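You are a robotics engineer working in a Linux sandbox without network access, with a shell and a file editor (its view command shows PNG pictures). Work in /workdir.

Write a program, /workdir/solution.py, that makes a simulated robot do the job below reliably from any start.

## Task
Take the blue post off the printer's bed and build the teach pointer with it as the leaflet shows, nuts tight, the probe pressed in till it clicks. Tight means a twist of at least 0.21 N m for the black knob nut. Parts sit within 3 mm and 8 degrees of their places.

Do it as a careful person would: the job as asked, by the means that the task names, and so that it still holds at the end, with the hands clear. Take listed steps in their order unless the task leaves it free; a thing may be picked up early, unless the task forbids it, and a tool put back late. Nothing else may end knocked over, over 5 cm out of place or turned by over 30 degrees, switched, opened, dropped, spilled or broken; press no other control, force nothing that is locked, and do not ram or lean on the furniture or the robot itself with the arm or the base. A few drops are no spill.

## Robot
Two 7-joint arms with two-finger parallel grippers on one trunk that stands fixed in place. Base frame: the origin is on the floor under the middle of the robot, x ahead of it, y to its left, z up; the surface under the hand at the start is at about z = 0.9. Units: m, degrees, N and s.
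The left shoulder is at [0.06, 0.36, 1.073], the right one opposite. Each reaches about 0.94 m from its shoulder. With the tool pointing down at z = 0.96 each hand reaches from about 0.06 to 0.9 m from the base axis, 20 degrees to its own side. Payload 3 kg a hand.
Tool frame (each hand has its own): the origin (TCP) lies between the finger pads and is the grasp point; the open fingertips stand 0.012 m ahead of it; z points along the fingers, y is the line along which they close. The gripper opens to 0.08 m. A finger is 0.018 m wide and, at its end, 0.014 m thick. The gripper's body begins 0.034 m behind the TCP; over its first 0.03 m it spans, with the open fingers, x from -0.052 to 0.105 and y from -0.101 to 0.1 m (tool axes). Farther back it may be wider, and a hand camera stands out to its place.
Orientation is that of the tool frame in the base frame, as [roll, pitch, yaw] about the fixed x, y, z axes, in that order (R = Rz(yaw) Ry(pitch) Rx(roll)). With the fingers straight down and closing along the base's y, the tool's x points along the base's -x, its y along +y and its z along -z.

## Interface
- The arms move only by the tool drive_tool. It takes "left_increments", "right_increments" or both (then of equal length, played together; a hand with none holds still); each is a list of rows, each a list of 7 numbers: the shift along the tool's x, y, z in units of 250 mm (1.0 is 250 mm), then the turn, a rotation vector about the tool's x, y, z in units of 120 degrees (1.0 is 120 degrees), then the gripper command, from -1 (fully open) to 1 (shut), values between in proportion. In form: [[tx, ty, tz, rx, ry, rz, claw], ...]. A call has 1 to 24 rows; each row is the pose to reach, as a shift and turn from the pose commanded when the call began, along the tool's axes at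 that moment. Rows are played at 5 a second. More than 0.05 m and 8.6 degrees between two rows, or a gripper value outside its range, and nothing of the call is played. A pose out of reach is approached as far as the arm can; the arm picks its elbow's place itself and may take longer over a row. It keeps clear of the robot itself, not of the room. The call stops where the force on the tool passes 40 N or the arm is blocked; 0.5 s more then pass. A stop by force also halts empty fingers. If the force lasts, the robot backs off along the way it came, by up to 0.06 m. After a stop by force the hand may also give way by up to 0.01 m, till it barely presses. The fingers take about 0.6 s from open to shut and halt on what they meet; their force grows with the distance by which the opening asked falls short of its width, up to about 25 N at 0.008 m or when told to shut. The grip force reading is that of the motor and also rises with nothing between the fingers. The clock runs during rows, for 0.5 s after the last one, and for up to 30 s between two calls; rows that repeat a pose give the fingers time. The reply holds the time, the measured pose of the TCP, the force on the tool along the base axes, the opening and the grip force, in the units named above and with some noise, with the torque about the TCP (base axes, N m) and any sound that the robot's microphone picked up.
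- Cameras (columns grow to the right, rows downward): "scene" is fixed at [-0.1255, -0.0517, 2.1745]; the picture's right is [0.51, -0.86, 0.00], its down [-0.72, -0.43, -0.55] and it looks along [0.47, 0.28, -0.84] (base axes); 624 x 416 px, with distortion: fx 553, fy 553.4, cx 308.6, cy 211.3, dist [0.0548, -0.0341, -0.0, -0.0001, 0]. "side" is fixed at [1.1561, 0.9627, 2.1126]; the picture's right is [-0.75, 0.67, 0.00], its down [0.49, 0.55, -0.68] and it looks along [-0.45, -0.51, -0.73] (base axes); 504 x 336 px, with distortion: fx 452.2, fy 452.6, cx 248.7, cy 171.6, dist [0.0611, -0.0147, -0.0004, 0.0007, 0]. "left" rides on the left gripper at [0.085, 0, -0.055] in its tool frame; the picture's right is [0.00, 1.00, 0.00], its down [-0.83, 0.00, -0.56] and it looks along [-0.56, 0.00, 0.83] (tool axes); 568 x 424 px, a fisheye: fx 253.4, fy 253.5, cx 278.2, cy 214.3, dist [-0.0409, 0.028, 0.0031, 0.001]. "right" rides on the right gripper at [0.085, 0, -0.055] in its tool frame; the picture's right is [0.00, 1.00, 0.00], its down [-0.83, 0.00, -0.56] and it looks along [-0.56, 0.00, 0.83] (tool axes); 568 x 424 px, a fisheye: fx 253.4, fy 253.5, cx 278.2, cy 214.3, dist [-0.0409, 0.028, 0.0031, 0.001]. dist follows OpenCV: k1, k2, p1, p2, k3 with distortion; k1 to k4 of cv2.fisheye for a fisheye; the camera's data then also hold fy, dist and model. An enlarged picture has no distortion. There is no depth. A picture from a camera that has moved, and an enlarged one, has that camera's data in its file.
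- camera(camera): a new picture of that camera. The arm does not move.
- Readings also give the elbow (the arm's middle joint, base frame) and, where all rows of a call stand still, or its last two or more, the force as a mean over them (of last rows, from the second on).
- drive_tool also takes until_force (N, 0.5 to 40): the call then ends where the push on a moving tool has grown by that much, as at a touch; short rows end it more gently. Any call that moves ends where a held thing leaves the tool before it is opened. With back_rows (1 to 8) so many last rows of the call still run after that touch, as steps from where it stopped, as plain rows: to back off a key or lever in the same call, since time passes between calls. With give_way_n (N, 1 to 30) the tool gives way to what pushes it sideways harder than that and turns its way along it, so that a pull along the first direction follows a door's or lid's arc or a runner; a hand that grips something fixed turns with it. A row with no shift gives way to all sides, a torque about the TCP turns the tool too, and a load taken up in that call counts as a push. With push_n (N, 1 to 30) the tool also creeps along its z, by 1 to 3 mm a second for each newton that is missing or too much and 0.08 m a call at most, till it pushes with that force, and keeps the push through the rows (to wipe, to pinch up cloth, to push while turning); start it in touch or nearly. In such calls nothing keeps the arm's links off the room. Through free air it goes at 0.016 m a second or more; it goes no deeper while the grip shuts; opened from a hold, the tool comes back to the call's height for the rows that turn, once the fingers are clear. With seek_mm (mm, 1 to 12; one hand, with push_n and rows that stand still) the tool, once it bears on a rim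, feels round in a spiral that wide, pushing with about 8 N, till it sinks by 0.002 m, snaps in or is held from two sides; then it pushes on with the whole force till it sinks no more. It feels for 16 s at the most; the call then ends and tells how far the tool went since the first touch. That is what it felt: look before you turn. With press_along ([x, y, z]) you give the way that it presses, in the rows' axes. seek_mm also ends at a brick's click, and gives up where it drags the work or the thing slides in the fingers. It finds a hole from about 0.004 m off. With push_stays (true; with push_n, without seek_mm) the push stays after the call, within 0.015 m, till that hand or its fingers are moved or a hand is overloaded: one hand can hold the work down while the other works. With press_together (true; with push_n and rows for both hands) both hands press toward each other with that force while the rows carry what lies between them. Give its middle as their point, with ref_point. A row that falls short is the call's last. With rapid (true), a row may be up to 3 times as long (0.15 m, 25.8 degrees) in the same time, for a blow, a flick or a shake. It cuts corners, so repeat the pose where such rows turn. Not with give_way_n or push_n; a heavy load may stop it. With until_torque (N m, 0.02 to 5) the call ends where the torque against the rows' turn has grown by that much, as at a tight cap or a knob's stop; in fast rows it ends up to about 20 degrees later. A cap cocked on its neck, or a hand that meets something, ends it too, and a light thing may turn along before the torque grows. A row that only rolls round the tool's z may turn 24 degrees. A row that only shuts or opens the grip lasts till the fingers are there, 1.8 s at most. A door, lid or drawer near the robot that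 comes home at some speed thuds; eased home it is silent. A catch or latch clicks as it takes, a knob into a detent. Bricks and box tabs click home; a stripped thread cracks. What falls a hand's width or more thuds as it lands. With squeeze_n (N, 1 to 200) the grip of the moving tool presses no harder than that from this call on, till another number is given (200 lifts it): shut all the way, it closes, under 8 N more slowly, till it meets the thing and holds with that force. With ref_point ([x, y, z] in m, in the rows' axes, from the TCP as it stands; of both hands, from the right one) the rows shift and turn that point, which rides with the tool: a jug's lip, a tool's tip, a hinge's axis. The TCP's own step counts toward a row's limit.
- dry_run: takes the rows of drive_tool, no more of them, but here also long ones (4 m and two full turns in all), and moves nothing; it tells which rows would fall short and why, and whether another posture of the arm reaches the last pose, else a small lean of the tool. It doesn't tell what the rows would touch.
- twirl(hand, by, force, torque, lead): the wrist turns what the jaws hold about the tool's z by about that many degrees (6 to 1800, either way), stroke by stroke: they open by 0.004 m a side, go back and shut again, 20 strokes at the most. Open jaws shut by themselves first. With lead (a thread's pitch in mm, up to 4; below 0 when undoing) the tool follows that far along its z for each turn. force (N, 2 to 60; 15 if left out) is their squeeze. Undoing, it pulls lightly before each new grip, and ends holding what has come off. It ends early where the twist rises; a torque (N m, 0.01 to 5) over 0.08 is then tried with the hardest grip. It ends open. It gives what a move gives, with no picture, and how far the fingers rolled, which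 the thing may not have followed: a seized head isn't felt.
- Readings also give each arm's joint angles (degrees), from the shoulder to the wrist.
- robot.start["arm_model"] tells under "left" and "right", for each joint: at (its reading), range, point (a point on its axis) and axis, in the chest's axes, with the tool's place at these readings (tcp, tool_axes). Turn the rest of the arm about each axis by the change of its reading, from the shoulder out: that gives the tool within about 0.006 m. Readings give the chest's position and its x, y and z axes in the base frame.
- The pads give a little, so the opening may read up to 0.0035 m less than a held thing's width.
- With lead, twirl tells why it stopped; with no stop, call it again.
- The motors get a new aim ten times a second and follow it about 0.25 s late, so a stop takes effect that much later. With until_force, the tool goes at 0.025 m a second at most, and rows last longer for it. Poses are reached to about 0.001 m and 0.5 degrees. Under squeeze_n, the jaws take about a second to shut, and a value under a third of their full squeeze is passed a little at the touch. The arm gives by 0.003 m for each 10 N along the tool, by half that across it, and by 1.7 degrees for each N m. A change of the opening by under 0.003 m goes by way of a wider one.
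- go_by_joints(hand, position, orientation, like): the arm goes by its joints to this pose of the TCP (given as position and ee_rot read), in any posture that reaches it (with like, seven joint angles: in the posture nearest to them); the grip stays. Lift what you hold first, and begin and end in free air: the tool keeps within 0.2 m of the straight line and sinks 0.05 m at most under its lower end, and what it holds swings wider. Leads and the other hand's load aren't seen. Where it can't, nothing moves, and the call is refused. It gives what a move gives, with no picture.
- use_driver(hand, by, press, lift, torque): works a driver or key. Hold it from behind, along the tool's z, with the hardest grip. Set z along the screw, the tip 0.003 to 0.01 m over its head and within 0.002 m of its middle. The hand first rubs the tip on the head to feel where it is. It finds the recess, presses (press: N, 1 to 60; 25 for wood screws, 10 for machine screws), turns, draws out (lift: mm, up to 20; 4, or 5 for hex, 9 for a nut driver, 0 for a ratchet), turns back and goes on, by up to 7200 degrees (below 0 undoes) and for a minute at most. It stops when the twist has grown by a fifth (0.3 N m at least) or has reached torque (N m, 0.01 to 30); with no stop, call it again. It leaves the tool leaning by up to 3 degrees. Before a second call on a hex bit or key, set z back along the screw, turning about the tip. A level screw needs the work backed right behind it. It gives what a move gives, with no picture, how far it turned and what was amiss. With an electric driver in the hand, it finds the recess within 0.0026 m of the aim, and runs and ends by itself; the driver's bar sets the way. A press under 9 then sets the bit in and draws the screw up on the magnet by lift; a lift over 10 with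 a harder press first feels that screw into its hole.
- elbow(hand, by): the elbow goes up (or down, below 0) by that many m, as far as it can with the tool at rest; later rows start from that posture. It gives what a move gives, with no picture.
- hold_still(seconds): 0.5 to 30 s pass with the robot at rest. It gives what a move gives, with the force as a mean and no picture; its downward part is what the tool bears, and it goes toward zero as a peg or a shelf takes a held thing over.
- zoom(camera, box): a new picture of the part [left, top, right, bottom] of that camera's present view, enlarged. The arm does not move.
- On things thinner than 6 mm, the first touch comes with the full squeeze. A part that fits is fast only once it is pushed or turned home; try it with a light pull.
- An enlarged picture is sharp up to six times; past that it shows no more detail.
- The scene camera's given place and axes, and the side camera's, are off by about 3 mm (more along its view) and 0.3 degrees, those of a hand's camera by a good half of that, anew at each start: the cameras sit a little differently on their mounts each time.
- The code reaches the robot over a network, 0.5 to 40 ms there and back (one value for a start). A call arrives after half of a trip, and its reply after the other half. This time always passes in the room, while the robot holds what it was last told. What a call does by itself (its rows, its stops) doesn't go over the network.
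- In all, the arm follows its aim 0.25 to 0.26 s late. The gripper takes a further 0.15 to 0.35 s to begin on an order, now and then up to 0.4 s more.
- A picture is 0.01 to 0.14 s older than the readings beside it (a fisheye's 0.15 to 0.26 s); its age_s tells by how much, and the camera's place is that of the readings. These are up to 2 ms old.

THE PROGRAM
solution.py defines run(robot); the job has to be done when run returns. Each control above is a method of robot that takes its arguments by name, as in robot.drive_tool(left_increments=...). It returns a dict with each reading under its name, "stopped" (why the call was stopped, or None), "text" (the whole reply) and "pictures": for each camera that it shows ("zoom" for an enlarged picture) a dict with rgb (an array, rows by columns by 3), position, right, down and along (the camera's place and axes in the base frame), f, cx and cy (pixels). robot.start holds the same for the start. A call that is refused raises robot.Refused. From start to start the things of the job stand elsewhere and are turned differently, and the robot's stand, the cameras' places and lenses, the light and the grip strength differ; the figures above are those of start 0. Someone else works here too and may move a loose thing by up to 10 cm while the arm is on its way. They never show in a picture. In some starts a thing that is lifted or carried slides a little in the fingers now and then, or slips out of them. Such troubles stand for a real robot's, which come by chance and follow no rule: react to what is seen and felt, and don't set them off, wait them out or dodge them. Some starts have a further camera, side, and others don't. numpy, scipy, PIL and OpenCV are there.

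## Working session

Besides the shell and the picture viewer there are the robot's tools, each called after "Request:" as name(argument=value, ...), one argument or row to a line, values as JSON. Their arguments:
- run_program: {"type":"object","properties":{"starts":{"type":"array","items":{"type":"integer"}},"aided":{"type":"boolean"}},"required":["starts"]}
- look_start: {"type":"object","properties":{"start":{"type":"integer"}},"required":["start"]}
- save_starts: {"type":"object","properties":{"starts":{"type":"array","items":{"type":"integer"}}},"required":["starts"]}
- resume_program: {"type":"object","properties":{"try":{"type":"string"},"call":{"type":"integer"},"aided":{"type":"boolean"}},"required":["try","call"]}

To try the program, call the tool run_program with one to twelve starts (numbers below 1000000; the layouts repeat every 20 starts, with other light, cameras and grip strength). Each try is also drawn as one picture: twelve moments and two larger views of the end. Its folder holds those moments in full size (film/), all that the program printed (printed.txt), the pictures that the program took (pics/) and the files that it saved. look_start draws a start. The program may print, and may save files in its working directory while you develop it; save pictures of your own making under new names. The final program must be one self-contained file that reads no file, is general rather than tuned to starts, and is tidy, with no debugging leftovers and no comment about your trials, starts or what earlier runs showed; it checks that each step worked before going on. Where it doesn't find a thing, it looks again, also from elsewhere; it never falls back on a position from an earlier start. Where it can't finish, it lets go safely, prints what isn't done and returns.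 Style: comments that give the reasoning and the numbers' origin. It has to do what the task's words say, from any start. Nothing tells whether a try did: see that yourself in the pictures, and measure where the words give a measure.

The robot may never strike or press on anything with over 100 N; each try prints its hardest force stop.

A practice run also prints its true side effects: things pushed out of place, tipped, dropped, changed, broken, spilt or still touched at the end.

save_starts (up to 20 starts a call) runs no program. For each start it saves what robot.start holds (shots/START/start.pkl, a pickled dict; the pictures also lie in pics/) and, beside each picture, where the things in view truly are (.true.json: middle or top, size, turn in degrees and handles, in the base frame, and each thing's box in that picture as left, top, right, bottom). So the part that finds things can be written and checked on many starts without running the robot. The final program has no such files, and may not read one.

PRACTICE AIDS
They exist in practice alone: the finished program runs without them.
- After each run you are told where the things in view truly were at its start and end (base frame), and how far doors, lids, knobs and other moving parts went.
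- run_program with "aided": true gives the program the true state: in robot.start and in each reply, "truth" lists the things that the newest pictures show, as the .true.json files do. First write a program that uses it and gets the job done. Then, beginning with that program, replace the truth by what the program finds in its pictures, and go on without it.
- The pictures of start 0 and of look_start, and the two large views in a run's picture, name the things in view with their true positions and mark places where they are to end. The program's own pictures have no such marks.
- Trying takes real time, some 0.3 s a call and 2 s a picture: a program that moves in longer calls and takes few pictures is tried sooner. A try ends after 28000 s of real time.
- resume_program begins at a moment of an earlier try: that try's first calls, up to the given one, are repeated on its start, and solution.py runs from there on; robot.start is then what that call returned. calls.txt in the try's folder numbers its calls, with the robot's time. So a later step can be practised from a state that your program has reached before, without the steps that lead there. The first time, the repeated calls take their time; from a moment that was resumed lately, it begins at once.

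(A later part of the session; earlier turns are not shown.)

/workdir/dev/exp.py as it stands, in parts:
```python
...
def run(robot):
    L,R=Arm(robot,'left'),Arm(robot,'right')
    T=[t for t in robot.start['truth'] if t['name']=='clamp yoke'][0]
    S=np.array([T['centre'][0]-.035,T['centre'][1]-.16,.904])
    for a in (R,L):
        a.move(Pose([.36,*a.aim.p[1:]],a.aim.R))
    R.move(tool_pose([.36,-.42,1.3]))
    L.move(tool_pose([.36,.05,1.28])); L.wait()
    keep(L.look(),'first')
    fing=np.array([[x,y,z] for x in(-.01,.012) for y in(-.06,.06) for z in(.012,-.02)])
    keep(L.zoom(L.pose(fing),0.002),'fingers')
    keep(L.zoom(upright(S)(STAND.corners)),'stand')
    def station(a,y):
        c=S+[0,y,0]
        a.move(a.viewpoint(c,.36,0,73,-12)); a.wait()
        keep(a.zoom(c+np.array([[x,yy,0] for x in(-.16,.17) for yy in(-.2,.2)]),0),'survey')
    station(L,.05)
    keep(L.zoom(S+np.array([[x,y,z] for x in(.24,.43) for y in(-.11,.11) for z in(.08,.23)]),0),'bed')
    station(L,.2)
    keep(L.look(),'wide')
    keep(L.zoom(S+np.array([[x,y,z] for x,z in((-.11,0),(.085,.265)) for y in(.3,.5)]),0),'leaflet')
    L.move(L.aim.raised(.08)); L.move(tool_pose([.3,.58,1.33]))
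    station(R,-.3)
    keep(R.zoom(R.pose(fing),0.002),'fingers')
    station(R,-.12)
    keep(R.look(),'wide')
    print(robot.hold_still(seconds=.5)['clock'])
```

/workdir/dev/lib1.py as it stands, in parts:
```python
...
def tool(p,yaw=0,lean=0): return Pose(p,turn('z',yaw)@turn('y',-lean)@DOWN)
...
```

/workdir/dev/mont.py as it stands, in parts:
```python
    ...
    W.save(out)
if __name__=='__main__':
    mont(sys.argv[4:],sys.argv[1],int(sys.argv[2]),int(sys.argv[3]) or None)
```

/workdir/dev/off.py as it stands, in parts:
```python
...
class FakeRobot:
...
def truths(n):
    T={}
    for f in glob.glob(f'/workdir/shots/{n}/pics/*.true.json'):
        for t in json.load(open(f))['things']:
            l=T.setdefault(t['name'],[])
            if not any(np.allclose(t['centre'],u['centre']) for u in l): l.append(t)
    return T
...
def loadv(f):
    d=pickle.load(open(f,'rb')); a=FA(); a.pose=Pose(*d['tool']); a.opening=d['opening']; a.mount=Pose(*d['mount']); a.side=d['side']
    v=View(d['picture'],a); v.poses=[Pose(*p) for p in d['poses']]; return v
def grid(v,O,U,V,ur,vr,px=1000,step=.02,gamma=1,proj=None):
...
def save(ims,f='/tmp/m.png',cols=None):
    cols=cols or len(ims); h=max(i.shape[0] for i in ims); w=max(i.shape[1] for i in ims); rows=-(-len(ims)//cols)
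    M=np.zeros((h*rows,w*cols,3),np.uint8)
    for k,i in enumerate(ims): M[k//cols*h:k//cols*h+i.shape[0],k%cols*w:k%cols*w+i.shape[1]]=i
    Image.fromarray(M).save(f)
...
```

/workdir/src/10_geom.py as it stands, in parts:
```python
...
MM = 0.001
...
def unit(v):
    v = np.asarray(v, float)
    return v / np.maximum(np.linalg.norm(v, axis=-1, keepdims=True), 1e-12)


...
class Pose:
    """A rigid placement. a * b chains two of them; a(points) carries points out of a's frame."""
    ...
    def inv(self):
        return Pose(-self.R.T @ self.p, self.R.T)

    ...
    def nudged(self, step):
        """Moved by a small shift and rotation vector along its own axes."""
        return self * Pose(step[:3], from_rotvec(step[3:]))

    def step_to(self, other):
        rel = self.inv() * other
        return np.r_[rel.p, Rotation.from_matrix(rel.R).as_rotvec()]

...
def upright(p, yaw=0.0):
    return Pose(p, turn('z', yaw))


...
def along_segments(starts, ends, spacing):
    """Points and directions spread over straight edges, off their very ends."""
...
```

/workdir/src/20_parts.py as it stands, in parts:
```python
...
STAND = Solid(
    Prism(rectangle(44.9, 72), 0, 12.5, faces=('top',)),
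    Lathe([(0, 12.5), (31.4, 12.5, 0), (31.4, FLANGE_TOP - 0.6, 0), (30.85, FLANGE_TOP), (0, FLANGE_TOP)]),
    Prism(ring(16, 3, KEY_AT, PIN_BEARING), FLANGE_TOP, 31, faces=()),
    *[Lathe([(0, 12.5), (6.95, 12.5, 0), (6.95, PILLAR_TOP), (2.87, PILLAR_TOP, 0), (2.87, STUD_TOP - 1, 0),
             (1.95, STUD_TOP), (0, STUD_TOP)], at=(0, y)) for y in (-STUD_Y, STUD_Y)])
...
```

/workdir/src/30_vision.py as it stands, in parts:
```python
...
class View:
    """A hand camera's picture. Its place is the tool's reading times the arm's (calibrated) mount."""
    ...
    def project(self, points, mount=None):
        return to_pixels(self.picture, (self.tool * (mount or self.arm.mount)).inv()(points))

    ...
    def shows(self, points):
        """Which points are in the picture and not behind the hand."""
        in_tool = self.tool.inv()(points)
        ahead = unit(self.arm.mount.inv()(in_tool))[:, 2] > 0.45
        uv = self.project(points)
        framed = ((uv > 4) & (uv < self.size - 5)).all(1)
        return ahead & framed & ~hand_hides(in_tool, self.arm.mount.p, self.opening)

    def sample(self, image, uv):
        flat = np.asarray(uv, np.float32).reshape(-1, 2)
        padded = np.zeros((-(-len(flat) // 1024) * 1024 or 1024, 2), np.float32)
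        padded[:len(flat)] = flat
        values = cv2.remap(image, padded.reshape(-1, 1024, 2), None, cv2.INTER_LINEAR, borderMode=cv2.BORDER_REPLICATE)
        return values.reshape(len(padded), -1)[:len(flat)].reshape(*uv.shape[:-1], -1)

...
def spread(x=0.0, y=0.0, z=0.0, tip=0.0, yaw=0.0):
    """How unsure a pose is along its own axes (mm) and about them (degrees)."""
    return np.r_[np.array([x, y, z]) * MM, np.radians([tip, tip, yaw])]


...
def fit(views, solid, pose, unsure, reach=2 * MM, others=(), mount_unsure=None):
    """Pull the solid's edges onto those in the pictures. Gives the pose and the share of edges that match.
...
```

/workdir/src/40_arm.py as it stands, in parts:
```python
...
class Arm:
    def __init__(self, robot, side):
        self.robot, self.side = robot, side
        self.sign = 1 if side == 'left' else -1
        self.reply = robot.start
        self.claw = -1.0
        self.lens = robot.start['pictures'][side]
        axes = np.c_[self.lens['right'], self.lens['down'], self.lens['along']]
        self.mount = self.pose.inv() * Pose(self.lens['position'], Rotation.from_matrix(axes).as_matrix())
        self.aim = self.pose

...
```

View /tmp/m0.png

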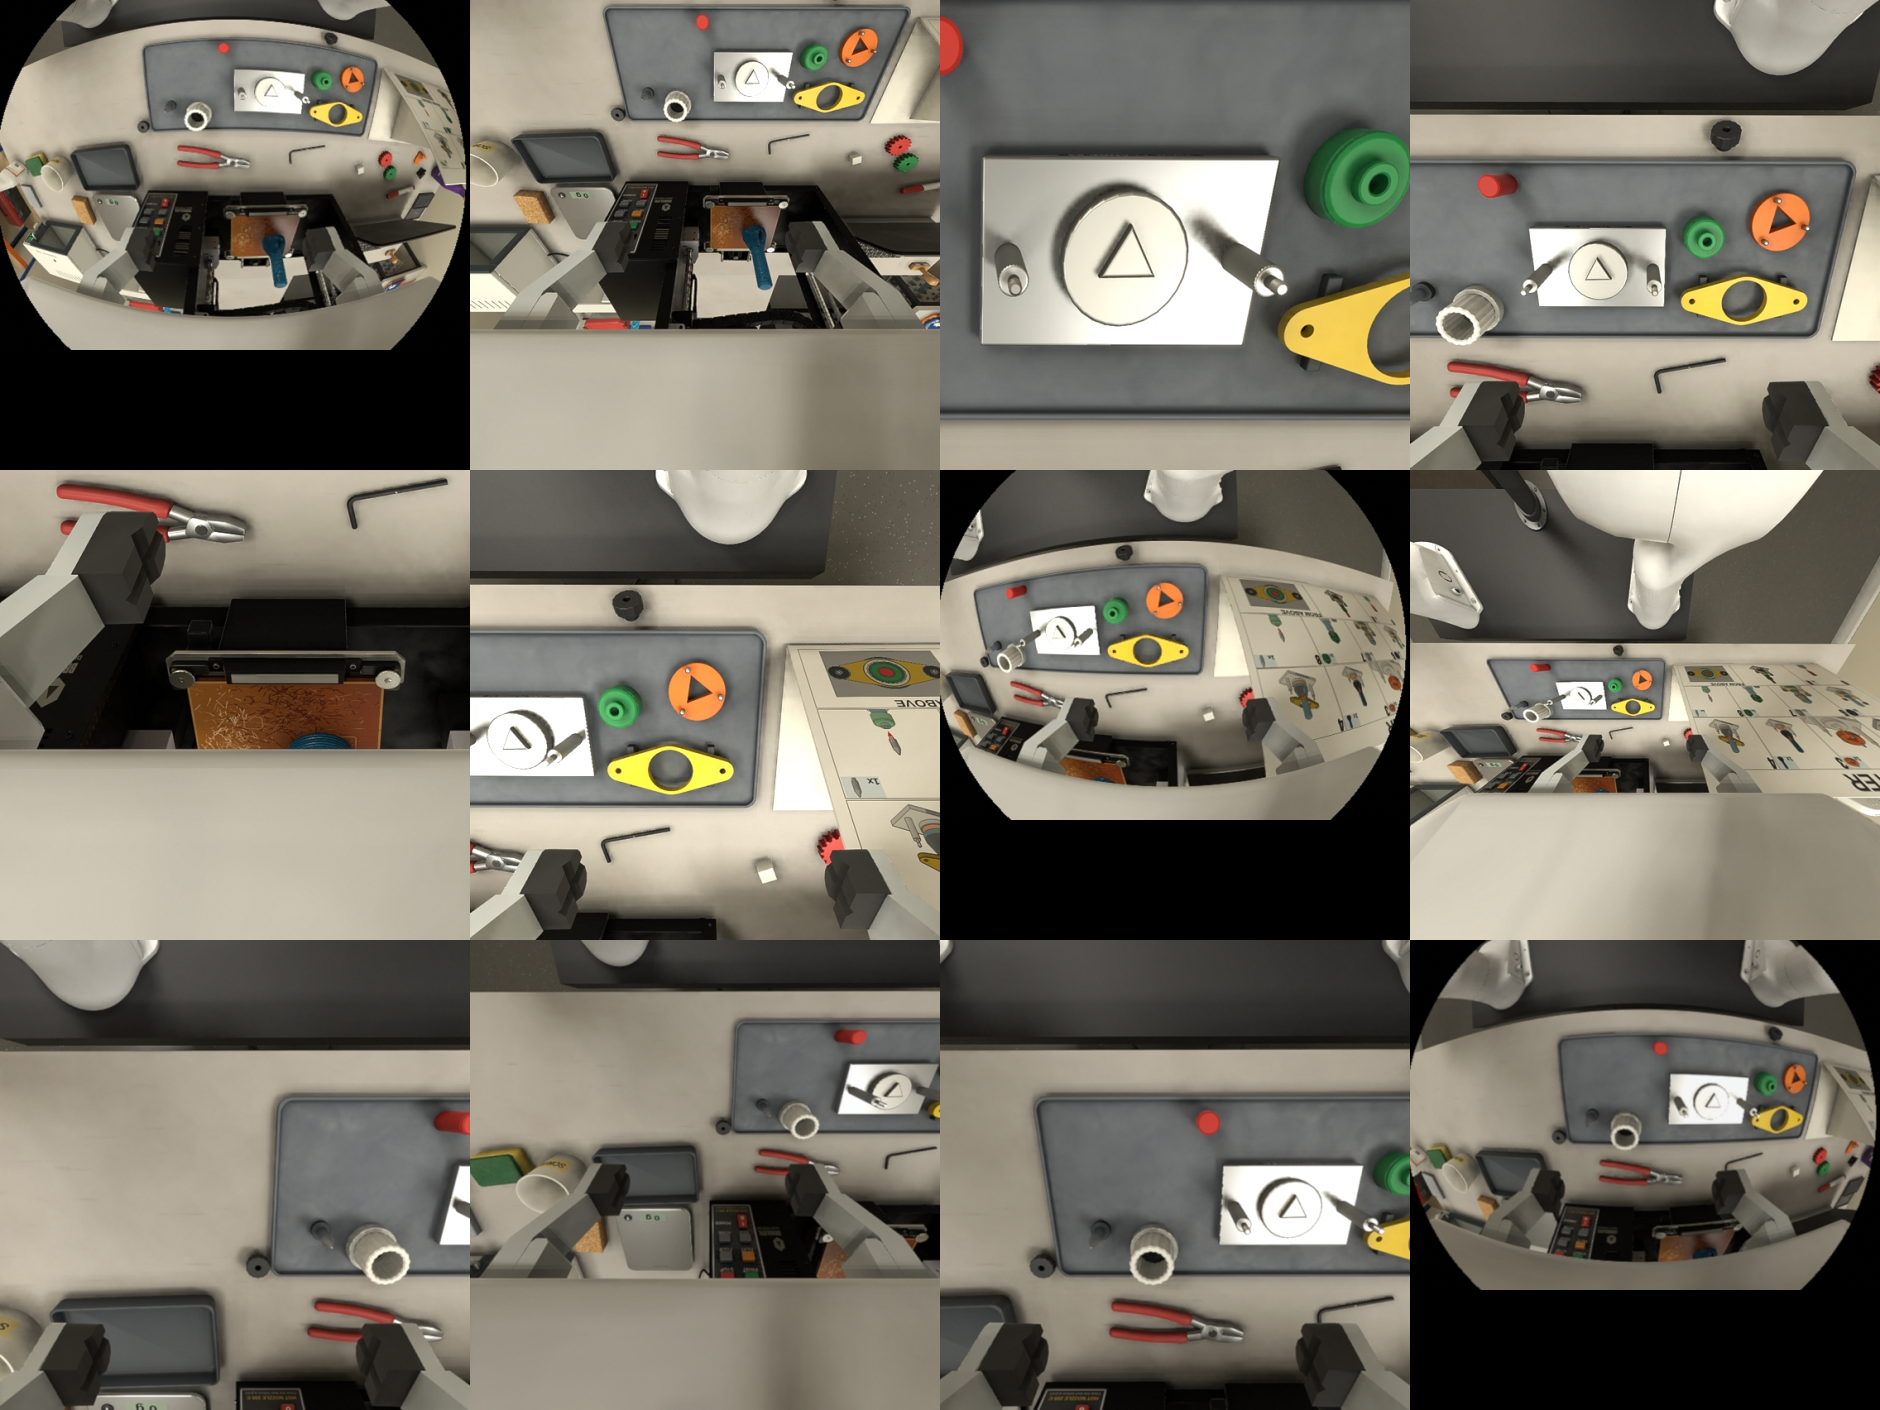

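```bash
cd /workdir && python3 - <<'E'
exec(open('dev/off.py').read())
ims=[]
for f in ['runs/028_start0/v005_bed.pkl','runs/028_start4/v005_bed.pkl','runs/028_start1/v004_survey.pkl','runs/028_start11/v009_survey.pkl']:
    v=loadv(f); print(v.opening,v.arm.mount.p*1000,v.picture['f'])
    ims.append(grid(v,v.tool([.009,0,0]),v.tool.R[:,1],v.tool.R[:,2],(-.068,-.028),(-.022,.024),px=11000,step=.004,gamma=.5))
save(ims)
E
```

```text
0.0798 [ 85.    1.1 -54. ] 538.2
0.0799 [ 84.5  -0.4 -54.4] 540.3
0.0801 [ 84.5   1.1 -54. ] 389.9
0.0806 [ 85.1   0.5 -54.2] 388.9
```

View /tmp/m.png

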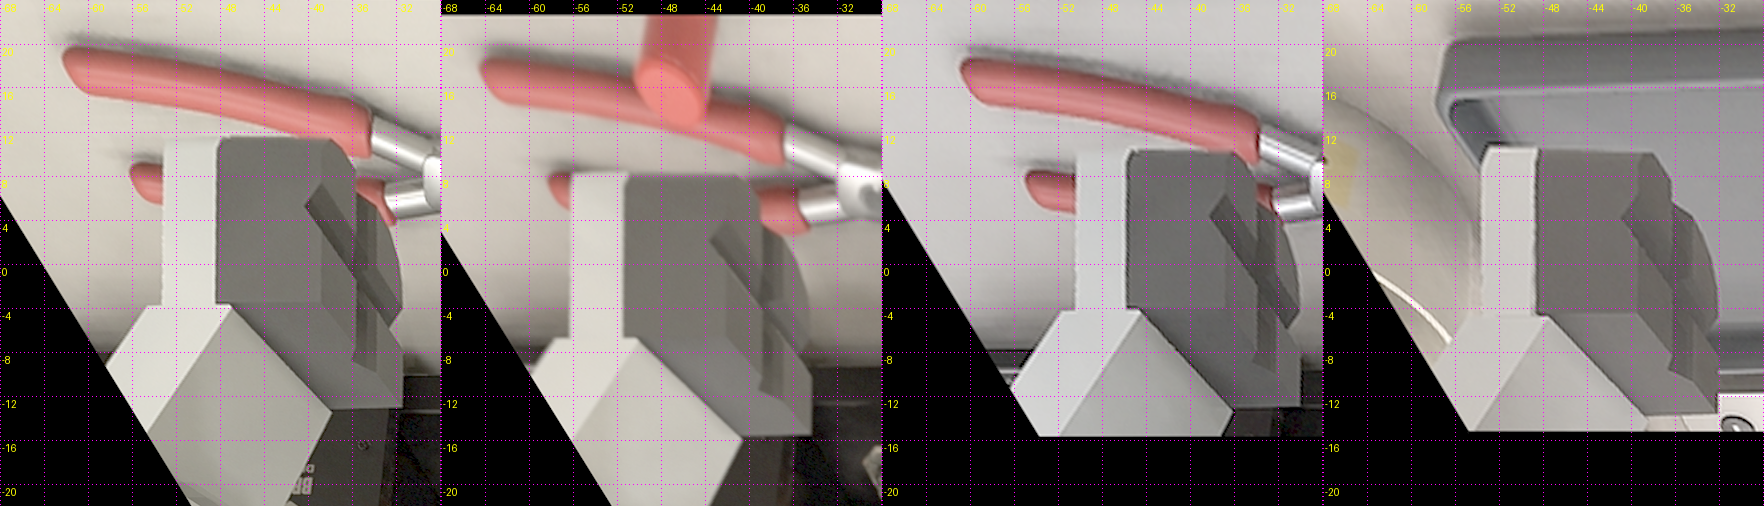

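```bash
cd /workdir && python3 - <<'E'
exec(open('dev/off.py').read())
for n in (0,4):
  for f in sorted(glob.glob(f'runs/028_start{n}/v*.pkl')):
    v=loadv(f); p=v.picture
    cam=Pose(p['position'],Rotation.from_matrix(np.c_[p['right'],p['down'],p['along']]).as_matrix())
    m=v.tool.inv()*cam
    print(n,v.arm.side,f[-14:],m.p*1000,np.degrees(Rotation.from_matrix(m.R).as_rotvec()),v.opening,Rotation.from_matrix(v.tool.R).as_euler('xyz',degrees=True))
M=[]
for n in range(20):
    r=FakeRobot(n)
    for s in ('left','right'):
        a=Arm(r,s); M.append(np.r_[a.mount.p*1000,np.degrees(Rotation.from_matrix(a.mount.R).as_rotvec())])
print(np.mean(M,0),np.std(M,0))
E
```

```text
0 left v001_first.pkl [ 85.2   1.1 -53.8] [-26.82 -26.79  87.16] 0.0798 [180.   0. 180.]
0 left 02_fingers.pkl [ 85.2   1.1 -53.8] [-26.82 -26.79  87.16] 0.0798 [180.   0. 180.]
0 left v003_stand.pkl [ 85.2   1.1 -53.8] [-26.82 -26.79  87.16] 0.0798 [180.   0. 180.]
0 left 004_survey.pkl [ 85.11   1.21 -54.09] [-26.76 -26.76  87.15] 0.0798 [-179.9  -12.  -180. ]
0 left 0/v005_bed.pkl [ 85.11   1.21 -54.09] [-26.76 -26.76  87.15] 0.0798 [-179.9  -12.  -180. ]
0 left 006_survey.pkl [ 85.03   1.01 -54.21] [-26.77 -26.77  87.17] 0.0798 [-179.9  -12.  -180. ]
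0 left /v007_wide.pkl [ 85.03   1.01 -54.21] [-26.77 -26.77  87.17] 0.0798 [-179.9  -12.  -180. ]
0 left 08_leaflet.pkl [ 85.03   1.01 -54.21] [-26.77 -26.77  87.17] 0.0798 [-179.9  -12.  -180. ]
0 right 009_survey.pkl [ 84.69   0.28 -54.07] [-26.86 -26.71  87.13] 0.0801 [180.  -12.  179.9]
0 right 10_fingers.pkl [ 84.69   0.28 -54.07] [-26.86 -26.71  87.13] 0.0801 [180.  -12.  179.9]
0 right 011_survey.pkl [ 84.5    0.58 -54.11] [-26.83 -26.73  87.14] 0.0801 [180.  -12.  179.9]
0 right /v012_wide.pkl [ 84.5    0.58 -54.11] [-26.83 -26.73  87.14] 0.0801 [180.  -12.  179.9]
4 left v001_first.pkl [ 84.3  -0.4 -54.1] [-26.72 -26.91  87.09] 0.0799 [180.   0. 180.]
4 left 02_fingers.pkl [ 84.3  -0.4 -54.1] [-26.72 -26.91  87.09] 0.0799 [180.   0. 180.]
4 left v003_stand.pkl [ 84.3  -0.4 -54.1] [-26.72 -26.91  87.09] 0.0799 [180.   0. 180.]
4 left 004_survey.pkl [ 84.17  -0.3  -54.49] [-26.76 -26.87  87.07] 0.0799 [180. -12. 180.]
4 left 4/v005_bed.pkl [ 84.17  -0.3  -54.49] [-26.77 -26.86  87.06] 0.0799 [180. -12. 180.]
4 left 006_survey.pkl [ 84.07  -0.3  -54.51] [-26.79 -26.86  87.05] 0.0799 [180. -12. 180.]
4 left /v007_wide.pkl [ 84.07  -0.3  -54.51] [-26.79 -26.86  87.05] 0.0799 [180. -12. 180.]
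4 left 08_leaflet.pkl [ 84.07  -0.3  -54.51] [-26.79 -26.86  87.05] 0.0799 [180. -12. 180.]
4 right 009_survey.pkl [ 84.86  -0.58 -54.86] [-26.7  -26.88  87.11] 0.08 [-180.   -12.  -179.9]
4 right 10_fingers.pkl [ 84.86  -0.58 -54.86] [-26.7  -26.88  87.11] 0.08 [-180.   -12.  -179.9]
4 right 011_survey.pkl [ 84.82  -0.28 -54.66] [-26.7  -26.89  87.12] 0.08 [-180.   -12.  -179.9]
4 right /v012_wide.pkl [ 84.82  -0.28 -54.66] [-26.7  -26.89  87.12] 0.08 [-180.   -12.  -179.9]
[ 85.15   0.1  -54.1  -26.77 -26.8   87.1 ] [0.51 0.61 0.22 0.05 0.06 0.05]
```

```bash
cd /workdir && python3 - <<'E'
exec(open('dev/off.py').read())
seen=set()
for f in sorted(glob.glob(f'runs/0[01]*_start4/v*.pkl')):
    try: v=loadv(f)
    except Exception as e: continue
    p=v.picture
    cam=Pose(p['position'],Rotation.from_matrix(np.c_[p['right'],p['down'],p['along']]).as_matrix())
    m=v.tool.inv()*cam; e=Rotation.from_matrix(v.tool.R).as_euler('xyz',degrees=True)
    k=(v.arm.side,round(e[2]/30),round(e[1]/20))
    if k in seen: continue
    seen.add(k)
    print(v.arm.side,f[5:8],m.p*1000,'base',(cam.p-v.tool([.085,0,-.055]))*1000,np.degrees(Rotation.from_matrix(m.R).as_rotvec()),e)
E
```

```text
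right 006 [ 85.32  -0.14 -54.36] base [-0.11 -0.14 -0.71] [-26.74 -26.86  87.04] [-179.9   17.9  179.8]
right 006 [ 85.05  -0.2  -54.68] base [ 0.06 -0.24 -0.29] [-26.67 -26.79  87.08] [-180.   -16.6 -130. ]
right 006 [ 85.53  -0.18 -54.6 ] base [ 0.39 -0.32 -0.47] [-26.75 -26.68  87.14] [179.9   8.1 -59.8]
left 006 [ 84.34  -0.09 -54.01] base [ 0.94 -0.09 -0.74] [-26.75 -26.93  87.01] [-179.8   18.  -180. ]
left 006 [ 84.14   0.21 -54.13] base [ 0.53 -0.29 -1.09] [-26.92 -26.91  87.08] [180.  -17.3 130.2]
left 006 [ 85.44   0.45 -54.46] base [ 0.57  0.08 -0.59] [-26.89 -26.85  87.11] [179.8   7.9  59.7]
left 006 [ 84.34   0.21 -54.15] base [ 0.64 -0.26 -0.85] [-26.8  -26.95  87.09] [180.   -0.1 140.1]
left 006 [ 84.15   0.19 -54.34] base [ 0.6  -0.64 -0.65] [-26.83 -26.86  87.05] [179.8   0.3 120.3]
left 007 [ 85.52  -0.35 -54.1 ] base [ 0.64 -0.36 -0.83] [-26.77 -26.95  86.95] [-179.3   67.7 -179.3]
left 007 [ 85.76  -0.63 -54.57] base [ 0.29 -0.63 -0.82] [-26.81 -26.81  86.96] [179.7  80.1 179.9]
left 007 [ 85.66  -0.42 -54.11] base [ 0.89 -0.42 -0.66] [-26.84 -26.8   86.99] [102.4  89.7 102. ]
left 007 [ 85.76  -0.21 -54.09] base [ 0.69 -0.21 -0.97] [-26.81 -26.84  86.95] [-180.    75.2 -179.7]
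left 008 [ 84.47   0.33 -53.81] base [ 0.68 -0.51 -1.04] [-26.85 -26.9   87.1 ] [179.9  13.2 120.1]
left 009 [ 84.76   0.2  -54.32] base [ 0.47 -0.18 -0.56] [-26.83 -26.91  87.08] [180.   19.8 135.2]
left 009 [ 84.75   0.89 -54.26] base [ 0.9  -0.48 -0.61] [-26.9  -26.84  87.13] [179.8  20.   90.7]
left 009 [ 84.63  -0.28 -53.8 ] base [ 0.92 -0.28 -0.85] [-26.72 -26.99  87.02] [-179.6   30.1 -179.6]
left 013 [ 84.6    0.7  -54.15] base [ 0.7  -0.4  -0.85] [-26.9  -26.89  87.09] [-179.9    0.1   90.2]
left 013 [ 85.82   0.38 -54.51] base [ 0.75 -0.38 -0.6 ] [-26.84 -26.65  87.12] [180.    7.9  -0.2]
left 014 [ 85.97   0.18 -54.61] base [ 0.88 -0.17 -0.58] [-26.86 -26.72  87.1 ] [-179.6   11.6    0.4]
left 014 [ 85.88   0.81 -54.36] base [ 0.86 -0.58 -0.88] [-26.9  -26.74  87.19] [-179.2   16.8   16.8]
right 015 [ 85.13  -0.36 -54.4 ] base [ 0.29 -0.22 -0.61] [-26.66 -26.79  87.11] [-179.8    8.2 -120.1]
right 015 [ 85.45   0.05 -54.27] base [-0.05 -0.18 -0.84] [-26.68 -26.78  87.12] [-179.9   20.1  -89.8]
right 016 [ 85.42  -0.53 -54.49] base [ 0.28 -0.5  -0.63] [-26.73 -26.81  87.  ] [ 179.7   22.3 -130.1]
```

```bash
cd /workdir && cat > /tmp/f1.py <<'E'
exec(open('dev/off.py').read())
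NOM=Pose([.085,0,-.055],np.c_[[0,1,0],[-np.cos(np.radians(34)),0,-np.sin(np.radians(34))],[-np.sin(np.radians(34)),0,np.cos(np.radians(34))]])
print(np.degrees(Rotation.from_matrix(NOM.R).as_rotvec()))
class Seam:
    middle=np.zeros(3)
    def __init__(s,yA=48.5,yB=47,zB=-4):
        a=[(9,k*yA,-2.5) for k in(1,-1)]+[(8,k*yB,zB) for k in(1,-1)]
        b=[(9,k*yA,9) for k in(1,-1)]+[(-8,k*yB,zB) for k in(1,-1)]
        s.lines=along_segments(np.array(a)*MM,np.array(b)*MM,.5*MM)
    def edges(s,eye): return s.lines
    def hides(s,p,eye): return np.zeros(len(p),bool)
hand_hides=lambda p,e,o: np.zeros(len(p),bool)
def cal(v,S):
    a=v.arm; a.mount=NOM
    # coarse
    best=None
    for dy in np.arange(-6,6.1,1.5):
      for dz in np.arange(-6,6.1,1.5):
       for dx in np.arange(-6,6.1,2):
        m=NOM.nudged(np.array([dy,dz,dx,0,0,0])*MM)
        P,D=S.lines; uv=v.project(v.tool(P),m); n=unit(v.project(v.tool(P+D*1e-4),m)-uv); n=np.c_[-n[:,1],n[:,0]]
        n*=np.sign(n[:,:1]*P[:,1:2]); k=.9*MM*v.picture['f']/.09
        sc=(v.sample(v.image,uv+k*n)-v.sample(v.image,uv-k*n)).mean()
        if best is None or sc>best[0]: best=(sc,m)
    a.mount=best[1]
    _,q=fit([v],S,v.tool,np.zeros(6),reach=1.2*MM,mount_unsure=spread(5,5,5,0,0))
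    return a.mount,q,best[0]
if __name__=='__main__':
  S=Seam(); M=[]
  for n in range(20):
    r=FakeRobot(n)
    for s in ('left','right'):
        a=Arm(r,s); v=View(r.start['pictures'][s],a); m,q,c=cal(v,S); M.append(np.r_[NOM.step_to(m)[:3]*1000,q,c])
  M=np.array(M); print(M[:10]); print(M.mean(0),np.median(M,0),M.std(0),M.min(0))
  for f in sorted(glob.glob('runs/028_start4/v*.pkl')):
    v=loadv(f)
    if 'survey' in f or 'stand' in f or 'bed' in f or 'leaf' in f: continue
    m,q,c=cal(v,S); print(f[-14:],v.arm.side,m.p*1000,NOM.step_to(m)[:3]*1000,round(q,2),round(c))
E
python3 /tmp/f1.py
```

```text
[-26.63 -26.63  87.11]
[[ 0.1   0.45  2.31  0.99 67.38]
 [ 1.3   0.14  4.76  0.97 58.86]
 [ 0.12 -1.14 -1.66  0.99 76.02]
 [ 0.6   0.35  2.79  0.98 62.63]
 [ 2.13  0.8   1.75  1.   57.03]
 [ 0.59  0.53  4.97  0.99 55.03]
 [-0.76  0.68  1.14  1.   48.9 ]
 [-2.95 -3.91 -7.13  0.83 51.78]
 [ 2.48 -1.26  2.96  1.   60.77]
 [ 1.52  0.93  2.5   1.   59.82]]
[ 0.34 -0.17  2.22  0.99 63.26] [ 0.39 -0.36  2.43  0.99 62.79] [1.1  1.22 2.32 0.03 6.3 ] [-2.95 -3.91 -7.13  0.83 48.9 ]
v001_first.pkl left [ 84.39   2.49 -51.79] [ 2.49 -1.29  3.01] 0.97 53
02_fingers.pkl left [ 84.36   2.39 -51.72] [ 2.39 -1.3   3.08] 1.0 44
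/v007_wide.pkl left [ 84.4    2.49 -51.84] [ 2.49 -1.27  2.96] 1.0 58
10_fingers.pkl right [ 82.83   1.42 -53.42] [1.42 0.92 2.53] 1.0 61
/v012_wide.pkl right [ 82.85   1.51 -53.47] [1.51 0.93 2.47] 0.99 60
```

```bash
cd /workdir && ls runs/006_start4/*.pkl && cat > /tmp/f2.py <<'E'
exec(open('/tmp/f1.py').read().split("if __name__")[0])
S=Seam(); r=FakeRobot(4); CM={}
for s in ('left','right'):
    a=Arm(r,s); v=View(r.start['pictures'][s],a); m,q,c=cal(v,S); CM[s]=NOM.step_to(m)
exec(open('src/30_vision.py').read())
def given(v):
    p=v.picture; return Pose(p['position'],Rotation.from_matrix(np.c_[p['right'],p['down'],p['along']]).as_matrix())
for side in ('left','right'):
  for hyp in 'AB':
    for dz in (-2.35,-4.7):
        vs=[loadv(f) for f in sorted(glob.glob('runs/006_start4/v*stand.pkl'))]; vs=[v for v in vs if v.arm.side==side]
        a=vs[0].arm; a.mount=NOM.nudged(CM[side]+np.array([0,.2,dz,0,0,0])*MM)
        for v in vs:
            v.arm=a
            if hyp=='B': v.tool=given(v)*NOM.inv()
        m0=a.mount; p=upright([.55,.03,.904])
        for i in range(2): p,q=fit(vs,STAND,p,spread(5,5,5,0,2),reach=3*MM,mount_unsure=spread(0,0,0,.3,.3))
        out=[]
        for v in vs:
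            p1,q1=fit([v],STAND,p,spread(5,5,5,0,2),reach=1.5*MM); out.append((p1.p-p.p)*1000)
        print(side,hyp,dz,p.p*1000,round(p.yaw,2),round(q,2),np.degrees(m0.step_to(a.mount)[3:]),*out)
E
python3 /tmp/f2.py
```

```text
runs/006_start4/v001_stand.pkl
runs/006_start4/v002_stand.pkl
runs/006_start4/v003_stand.pkl
runs/006_start4/v004_stand.pkl
runs/006_start4/v005_stand.pkl
runs/006_start4/v006_stand.pkl
runs/006_start4/v007_ad.pkl
runs/006_start4/v008_held.pkl
runs/006_start4/v009_over.pkl
runs/006_start4/v010_done.pkl
[-26.63 -26.63  87.11]
left A -2.35 [549.13  29.02 902.11] -0.32 0.74 [-0.29 -0.26  0.26] [ 2.45 -0.05  0.1 ] [ 0.03  0.05 -0.11] [-0.06 -0.09 -0.19]
left A -4.7 [549.99  29.44 904.38] 0.29 0.87 [-0.47  0.02 -0.29] [ 0.39  0.16 -0.3 ] [-0.14 -0.07  0.04] [ 0.04 -0.13 -0.14]
left B -2.35 [550.11  28.82 901.22] -0.31 0.73 [ 0.02 -0.17  0.26] [ 2.28 -0.05  0.15] [ 0.05  0.06 -0.27] [-0.01 -0.01  0.04]
left B -4.7 [550.9  29.2 903.5] 0.23 0.88 [-0.17  0.08 -0.21] [ 0.35  0.15 -0.24] [-0.09 -0.1  -0.1 ] [ 0.08 -0.02  0.03]
right A -2.35 [549.2   30.14 901.45] 0.24 0.73 [-0.09  0.13 -0.28] [2.54 0.14 0.  ] [ 0.04 -0.17 -0.18] [-0.11  0.1  -0.16]
right A -4.7 [550.05  29.8  903.9 ] -0.12 0.89 [-0.31 -0.09  0.01] [ 0.59 -0.15 -0.48] [-0.09  0.01 -0.22] [-0.07  0.12 -0.3 ]
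right B -2.35 [549.49  29.6  900.93] 0.24 0.74 [ 0.06  0.14 -0.3 ] [2.39 0.19 0.  ] [ 0.03 -0.12 -0.02] [-0.12  0.12 -0.21]
right B -4.7 [550.31  29.31 903.31] -0.14 0.89 [-0.17 -0.09  0.03] [ 0.47 -0.12 -0.38] [-0.08  0.01  0.09] [-0.05  0.1  -0.25]
```

```bash
cd /workdir && cat > /tmp/f3.py <<'E'
exec(open('/tmp/f1.py').read().split("if __name__")[0])
S=Seam(50.2,48.7,-6.1); ims=[]; M=[]
for n in range(20):
    r=FakeRobot(n)
    for s in ('left','right'):
        a=Arm(r,s); v=View(r.start['pictures'][s],a); m,q,c=cal(v,S); M.append(np.r_[NOM.step_to(m)[:3]*1000,q,c])
        if n in(3,4):
            im=cv2.resize(v.rgb[250:350,130:430],None,fx=3,fy=3,interpolation=cv2.INTER_CUBIC)
            for u in (v.project(v.tool(S.lines[0][::3]))-[130,250]+.5)*3-.5: cv2.circle(im,tuple(np.round(u).astype(int)),1,(255,0,255),-1)
            ims.append(im)
M=np.array(M); print(M[:,2].round(1),M[:,3]); print(M.mean(0),np.median(M,0),M.std(0)); save(ims,cols=2)
E
python3 /tmp/f3.py
```

```text
[-26.63 -26.63  87.11]
[-2.4  0.2 -6.5 -1.9 -3.   0.4 -3.6 -3.8 -1.7 -2.2 -2.  -1.4 -4.1 -2.1 -4.3  0.3 -1.5  2.  -2.5 -2.3 -3.  -1.4  0.6 -3.  -4.4 -1.7 -2.8 -1.7 -4.1 -2.6 -3.4 -4.7 -2.1  0.9  0.7 -2.9 -5.5 -1.8 -5.2
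 -0.4] [1.   0.98 1.   0.99 1.   1.   1.   1.   1.   1.   0.99 1.   1.   1.   1.   0.99 1.   1.   0.99 1.   1.   1.   1.   0.99 1.   1.   0.99 0.98 1.   1.   0.98 1.   1.   0.98 1.   1.   1.   1.   0.99
 1.  ]
[ 0.47 -0.13 -2.27  1.   63.95] [ 0.48 -0.4  -2.26  1.   64.16] [1.01 1.1  1.86 0.01 6.9 ]
```

View /tmp/m.png

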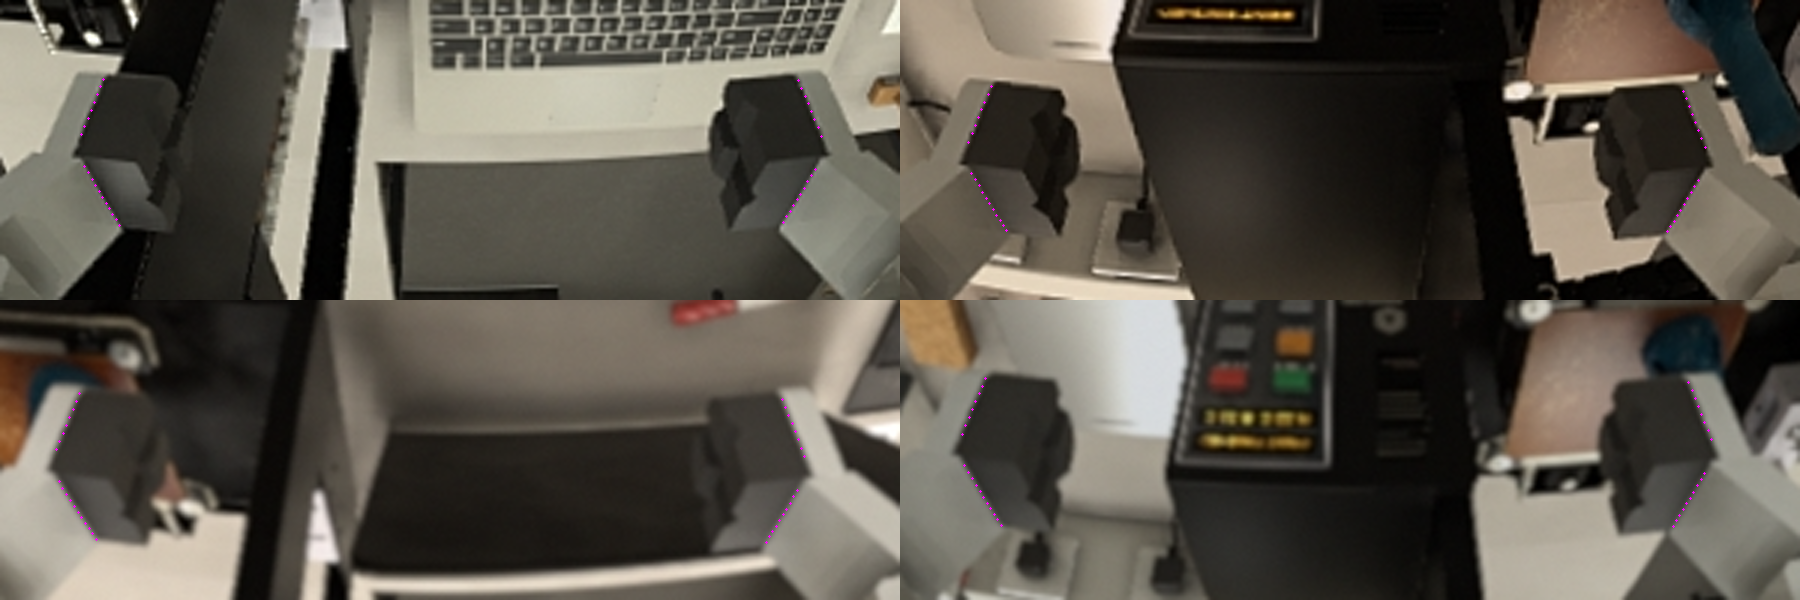

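```bash
cd /workdir && cat > /tmp/f4.py <<'E'
exec(open('/tmp/f1.py').read().split("if __name__")[0])
hh=hand_hides
exec(open('src/30_vision.py').read()); h2=hand_hides
S=Seam(50.2,48.7,-6.1)
class Scaled:
    def __init__(s,solid,k): s.s,s.k,s.middle=solid,k,solid.middle*k
    def edges(s,eye): p,d=s.s.edges(eye/s.k); return p*s.k,d
    def hides(s,p,eye): return s.s.hides(p/s.k,eye/s.k)
for n in (4,0,1,11):
  T=truths(n); st=np.r_[np.array(T['clamp yoke'][0]['centre'][:2])-[.035,.16],.904]
  for side in ('left','right'):
    fs=sorted(glob.glob(f'runs/028_start{n}/v*.pkl'))
    hand_hides=hh
    vf=[v for v in map(loadv,[f for f in fs if 'fingers' in f]) if v.arm.side==side][0]; m,q,c=cal(vf,S); a=vf.arm
    hand_hides=h2
    vs=[loadv(f) for f in fs if 'stand' in f or 'survey' in f]
    if n==4: vs+=[loadv(f) for f in sorted(glob.glob('runs/006_start4/v*stand.pkl'))]
    vs=[v for v in vs if v.arm.side==side]
    for v in vs: v.arm=a
    vs=[v for v in vs if v.shows(upright(st)(STAND.corners)).all()]
    p=upright(st)
    for i in range(3):
        hand_hides=h2; p,q=fit(vs,STAND,p,spread(.3,.3,0,0,1),reach=3*MM,mount_unsure=spread(0,0,0,.3,.3))
        hand_hides=hh; fit([vf],S,vf.tool,np.zeros(6),reach=1.2*MM,mount_unsure=spread(5,5,5,0,0))
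    hand_hides=h2; out=''
    for v in vs:
        p1,q1=fit([v],STAND,p,spread(9,9,9,0,2),reach=2*MM); d=p.p-v.eye; out+=f' [{np.linalg.norm(d)*1000:.0f}: {(p1.p-p.p)@unit(d)*1000:.1f} q{q1:.2f}]'
    print(n,side,(p.p-st)*1000,round(q,2),np.degrees(NOM.step_to(a.mount)[3:]),out)
E
python3 /tmp/f4.py
```

```text
[-26.63 -26.63  87.11]
4 left [ 0.06 -0.59  0.  ] 0.66 [-0.7  -0.12  0.1 ]  [512: 3.7 q0.50] [367: 0.2 q0.88] [276: 1.1 q0.81] [280: 0.3 q0.95] [276: 0.7 q0.91]
4 right [ 0.16 -0.1   0.  ] 0.81 [-0.5  -0.06 -0.24]  [382: 0.1 q0.88] [278: 1.4 q0.81] [284: 0.7 q0.97] [276: 1.0 q0.95]
0 left [ 0.33 -0.17  0.  ] 0.71 [-0.19  0.22 -0.47]  [447: 3.2 q0.78] [364: 2.1 q0.95]Traceback (most recent call last):
  File "/tmp/f4.py", line 23, in <module>
    hand_hides=h2; p,q=fit(vs,STAND,p,spread(.3,.3,0,0,1),reach=3*MM,mount_unsure=spread(0,0,0,.3,.3))
                       ~~~^^^^^^^^^^^^^^^^^^^^^^^^^^^^^^^^^^^^^^^^^^^^^^^^^^^^^^^^^^^^^^^^^^^^^^^^^^^^
  File "<string>", line 160, in fit
IndexError: list index out of range
```

```bash
cd /workdir && for n in 0 1 4 11; do stat -c '%y %n' runs/028_start$n/v001_first.pkl runs/028_start$n/v012_wide.pkl runs/028_start$n/film.png | cut -c12-19,36-; done; cat runs/028_start0/calls.txt | cut -c1-150 | head -12
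```

```text
17:18:05 runs/028_start0/v001_first.pkl
17:18:48 runs/028_start0/v012_wide.pkl
00:00:00 runs/028_start0/film.png
17:18:07 runs/028_start1/v001_first.pkl
17:18:51 runs/028_start1/v012_wide.pkl
00:00:00 runs/028_start1/film.png
17:18:06 runs/028_start4/v001_first.pkl
17:18:53 runs/028_start4/v012_wide.pkl
00:00:00 runs/028_start4/film.png
17:18:05 runs/028_start11/v001_first.pkl
17:18:53 runs/028_start11/v012_wide.pkl
00:00:00 runs/028_start11/film.png
1 2.0 s drive_tool
2 3.9 s drive_tool
3 6.6 s drive_tool
4 8.9 s drive_tool
5 9.9 s hold_still
6 9.9 s camera
7 10.0 s zoom
8 10.0 s zoom
9 11.7 s drive_tool
10 12.8 s hold_still
11 12.8 s zoom
12 12.8 s zoom
```

```bash
cd /workdir && python3 - <<'E'
exec(open('dev/off.py').read())
ims=[]
for n in (0,1,4,11):
    v=loadv(f'runs/028_start{n}/v001_first.pkl'); ims.append(cv2.resize(v.rgb[30:330,328:568],(454,568),interpolation=cv2.INTER_CUBIC))
for n in (0,1,4,11):
    v=loadv(f'runs/028_start{n}/v006_survey.pkl'); ims.append(v.rgb[:,114:])
save(ims,cols=4)
E
```

```text
(no output)
```

View /tmp/m.png

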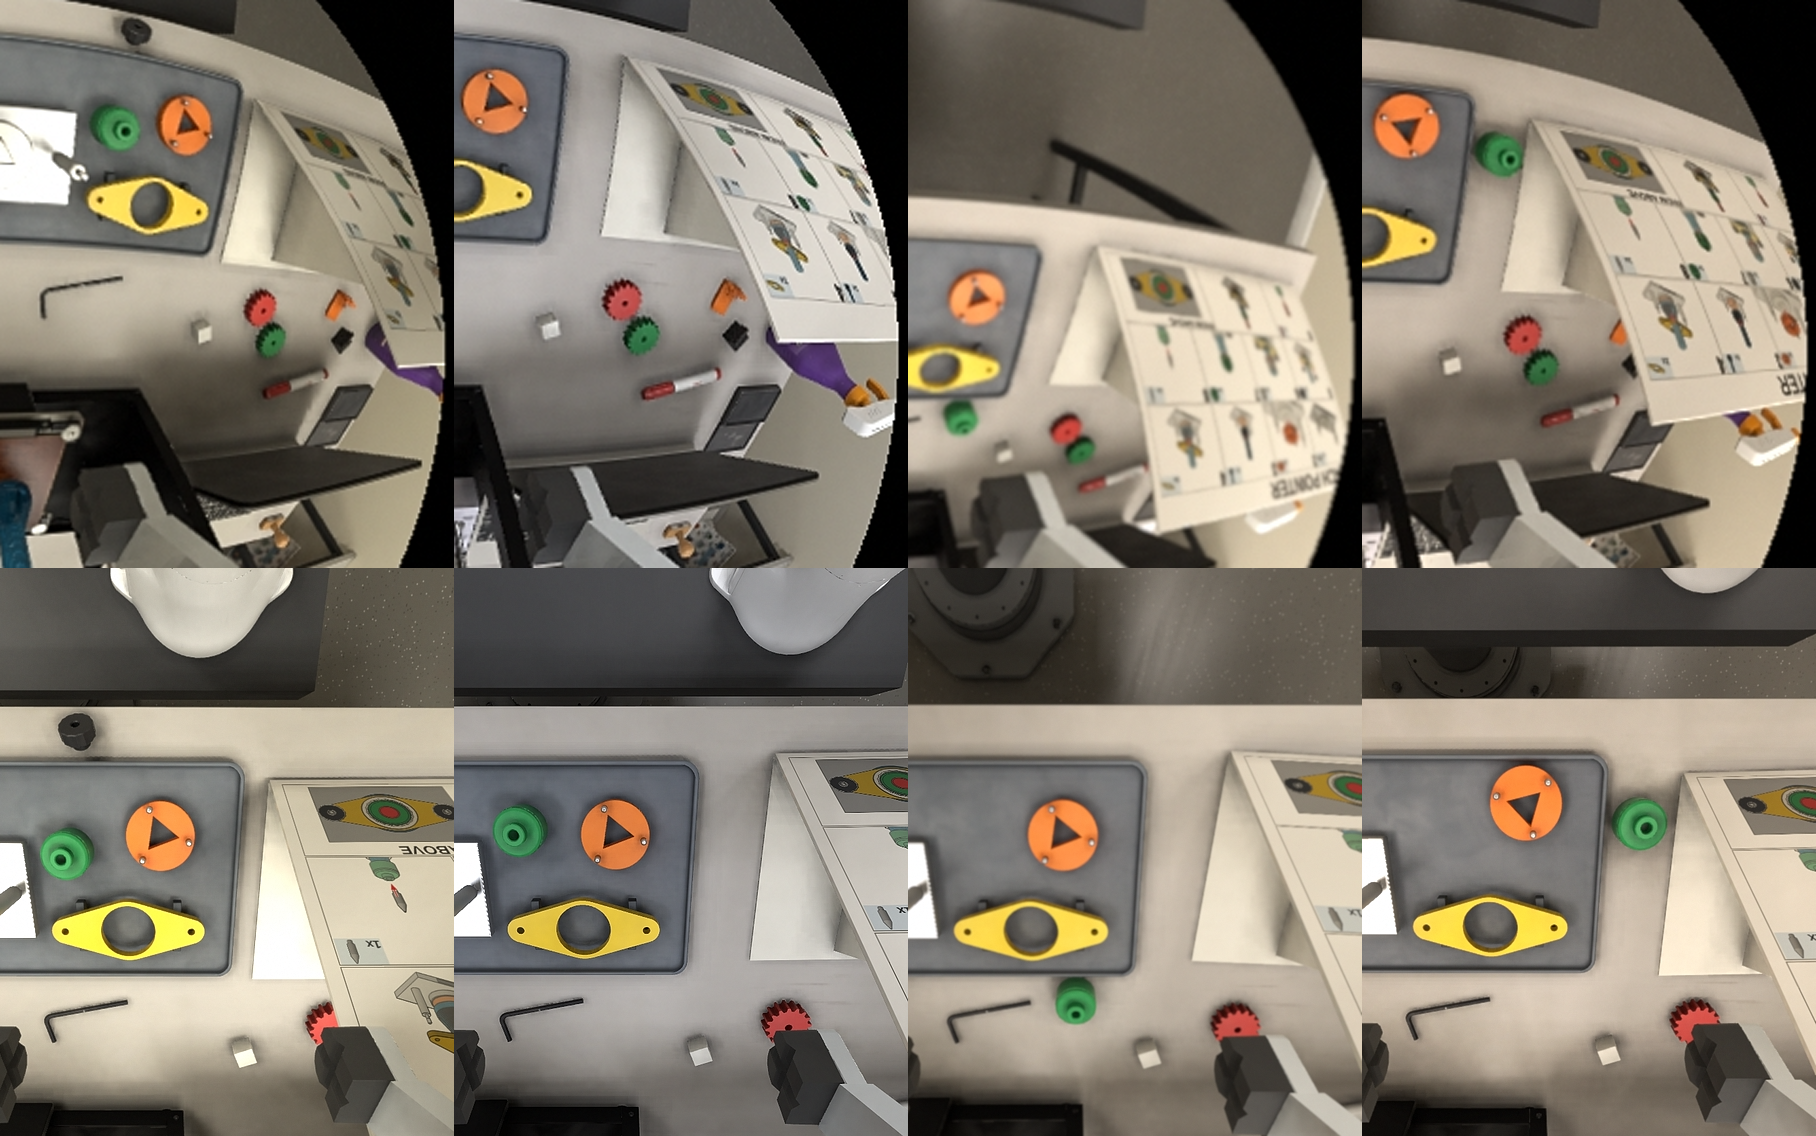

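```bash
cd /workdir && python3 - <<'E'
exec(open('dev/off.py').read())
for n in range(20):
    T=truths(n); st=np.array(T['clamp yoke'][0]['centre'][:2])-[.035,.16]
    l=T.get('pointer leaflet',[None])[0]; k=T.get('print key',[None])[0]; 
    print(n, l and (np.round((np.array(l['centre'][:2])-st)*1000),l['size'],l['yaw']), k and (np.round((np.array(k['centre'][:2])-st)*1000),k['axis']))
ims=[]
for n,c,yaw in ((0,(.349,.622),0),(1,(.328,.513),1),(4,(.539,.561),-3),(11,(.396,.515),1)):
    v=loadv(f'runs/028_start{n}/v006_survey.pkl'); O=upright([*c,.9],yaw)
    ims.append(grid(v,O.p,O.R[:,1],-O.R[:,0],(-.25,-.12),(-.12,.12),px=3000,step=.01))
save(ims)
E
```

```text
0 None (array([ 254., -237.]), [1.0, 0.0, 0.0])
1 None (array([ 250., -237.]), [1.0, 0.0, 0.0])
2 None (array([ 268., -254.]), [1.0, 0.0, 0.0])
3 None (array([ 254., -237.]), [1.0, 0.0, 0.0])
4 (array([-11., 531.]), [0.42, 0.193, 0.265], -93.0) (array([ 245., -242.]), [1.0, 0.01, 0.0])
5 None (array([ 236., -237.]), [1.0, -0.01, 0.0])
6 None (array([ 254., -237.]), [1.0, 0.0, 0.0])
7 None (array([ 254., -237.]), [1.0, 0.0, 0.0])
8 (array([  0., 517.]), [0.42, 0.193, 0.265], -90.0) (array([ 254., -237.]), [1.0, 0.0, 0.0])
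9 None (array([ 254., -237.]), [1.0, 0.0, 0.0])
10 None (array([ 272., -263.]), [1.0, 0.01, 0.0])
11 None (array([ 254., -237.]), [1.0, 0.0, 0.0])
12 None (array([ 254., -237.]), [1.0, 0.0, 0.0])
13 None (array([ 244., -238.]), [1.0, -0.01, 0.0])
14 None (array([ 254., -237.]), [1.0, 0.0, 0.0])
15 None (array([ 254., -237.]), [1.0, 0.0, 0.0])
16 None (array([ 254., -237.]), [1.0, 0.0, 0.0])
17 None (array([ 254., -237.]), [1.0, 0.0, 0.0])
18 None (array([ 272., -261.]), [1.0, 0.01, 0.0])
19 None (array([ 254., -237.]), [1.0, 0.0, 0.0])
```

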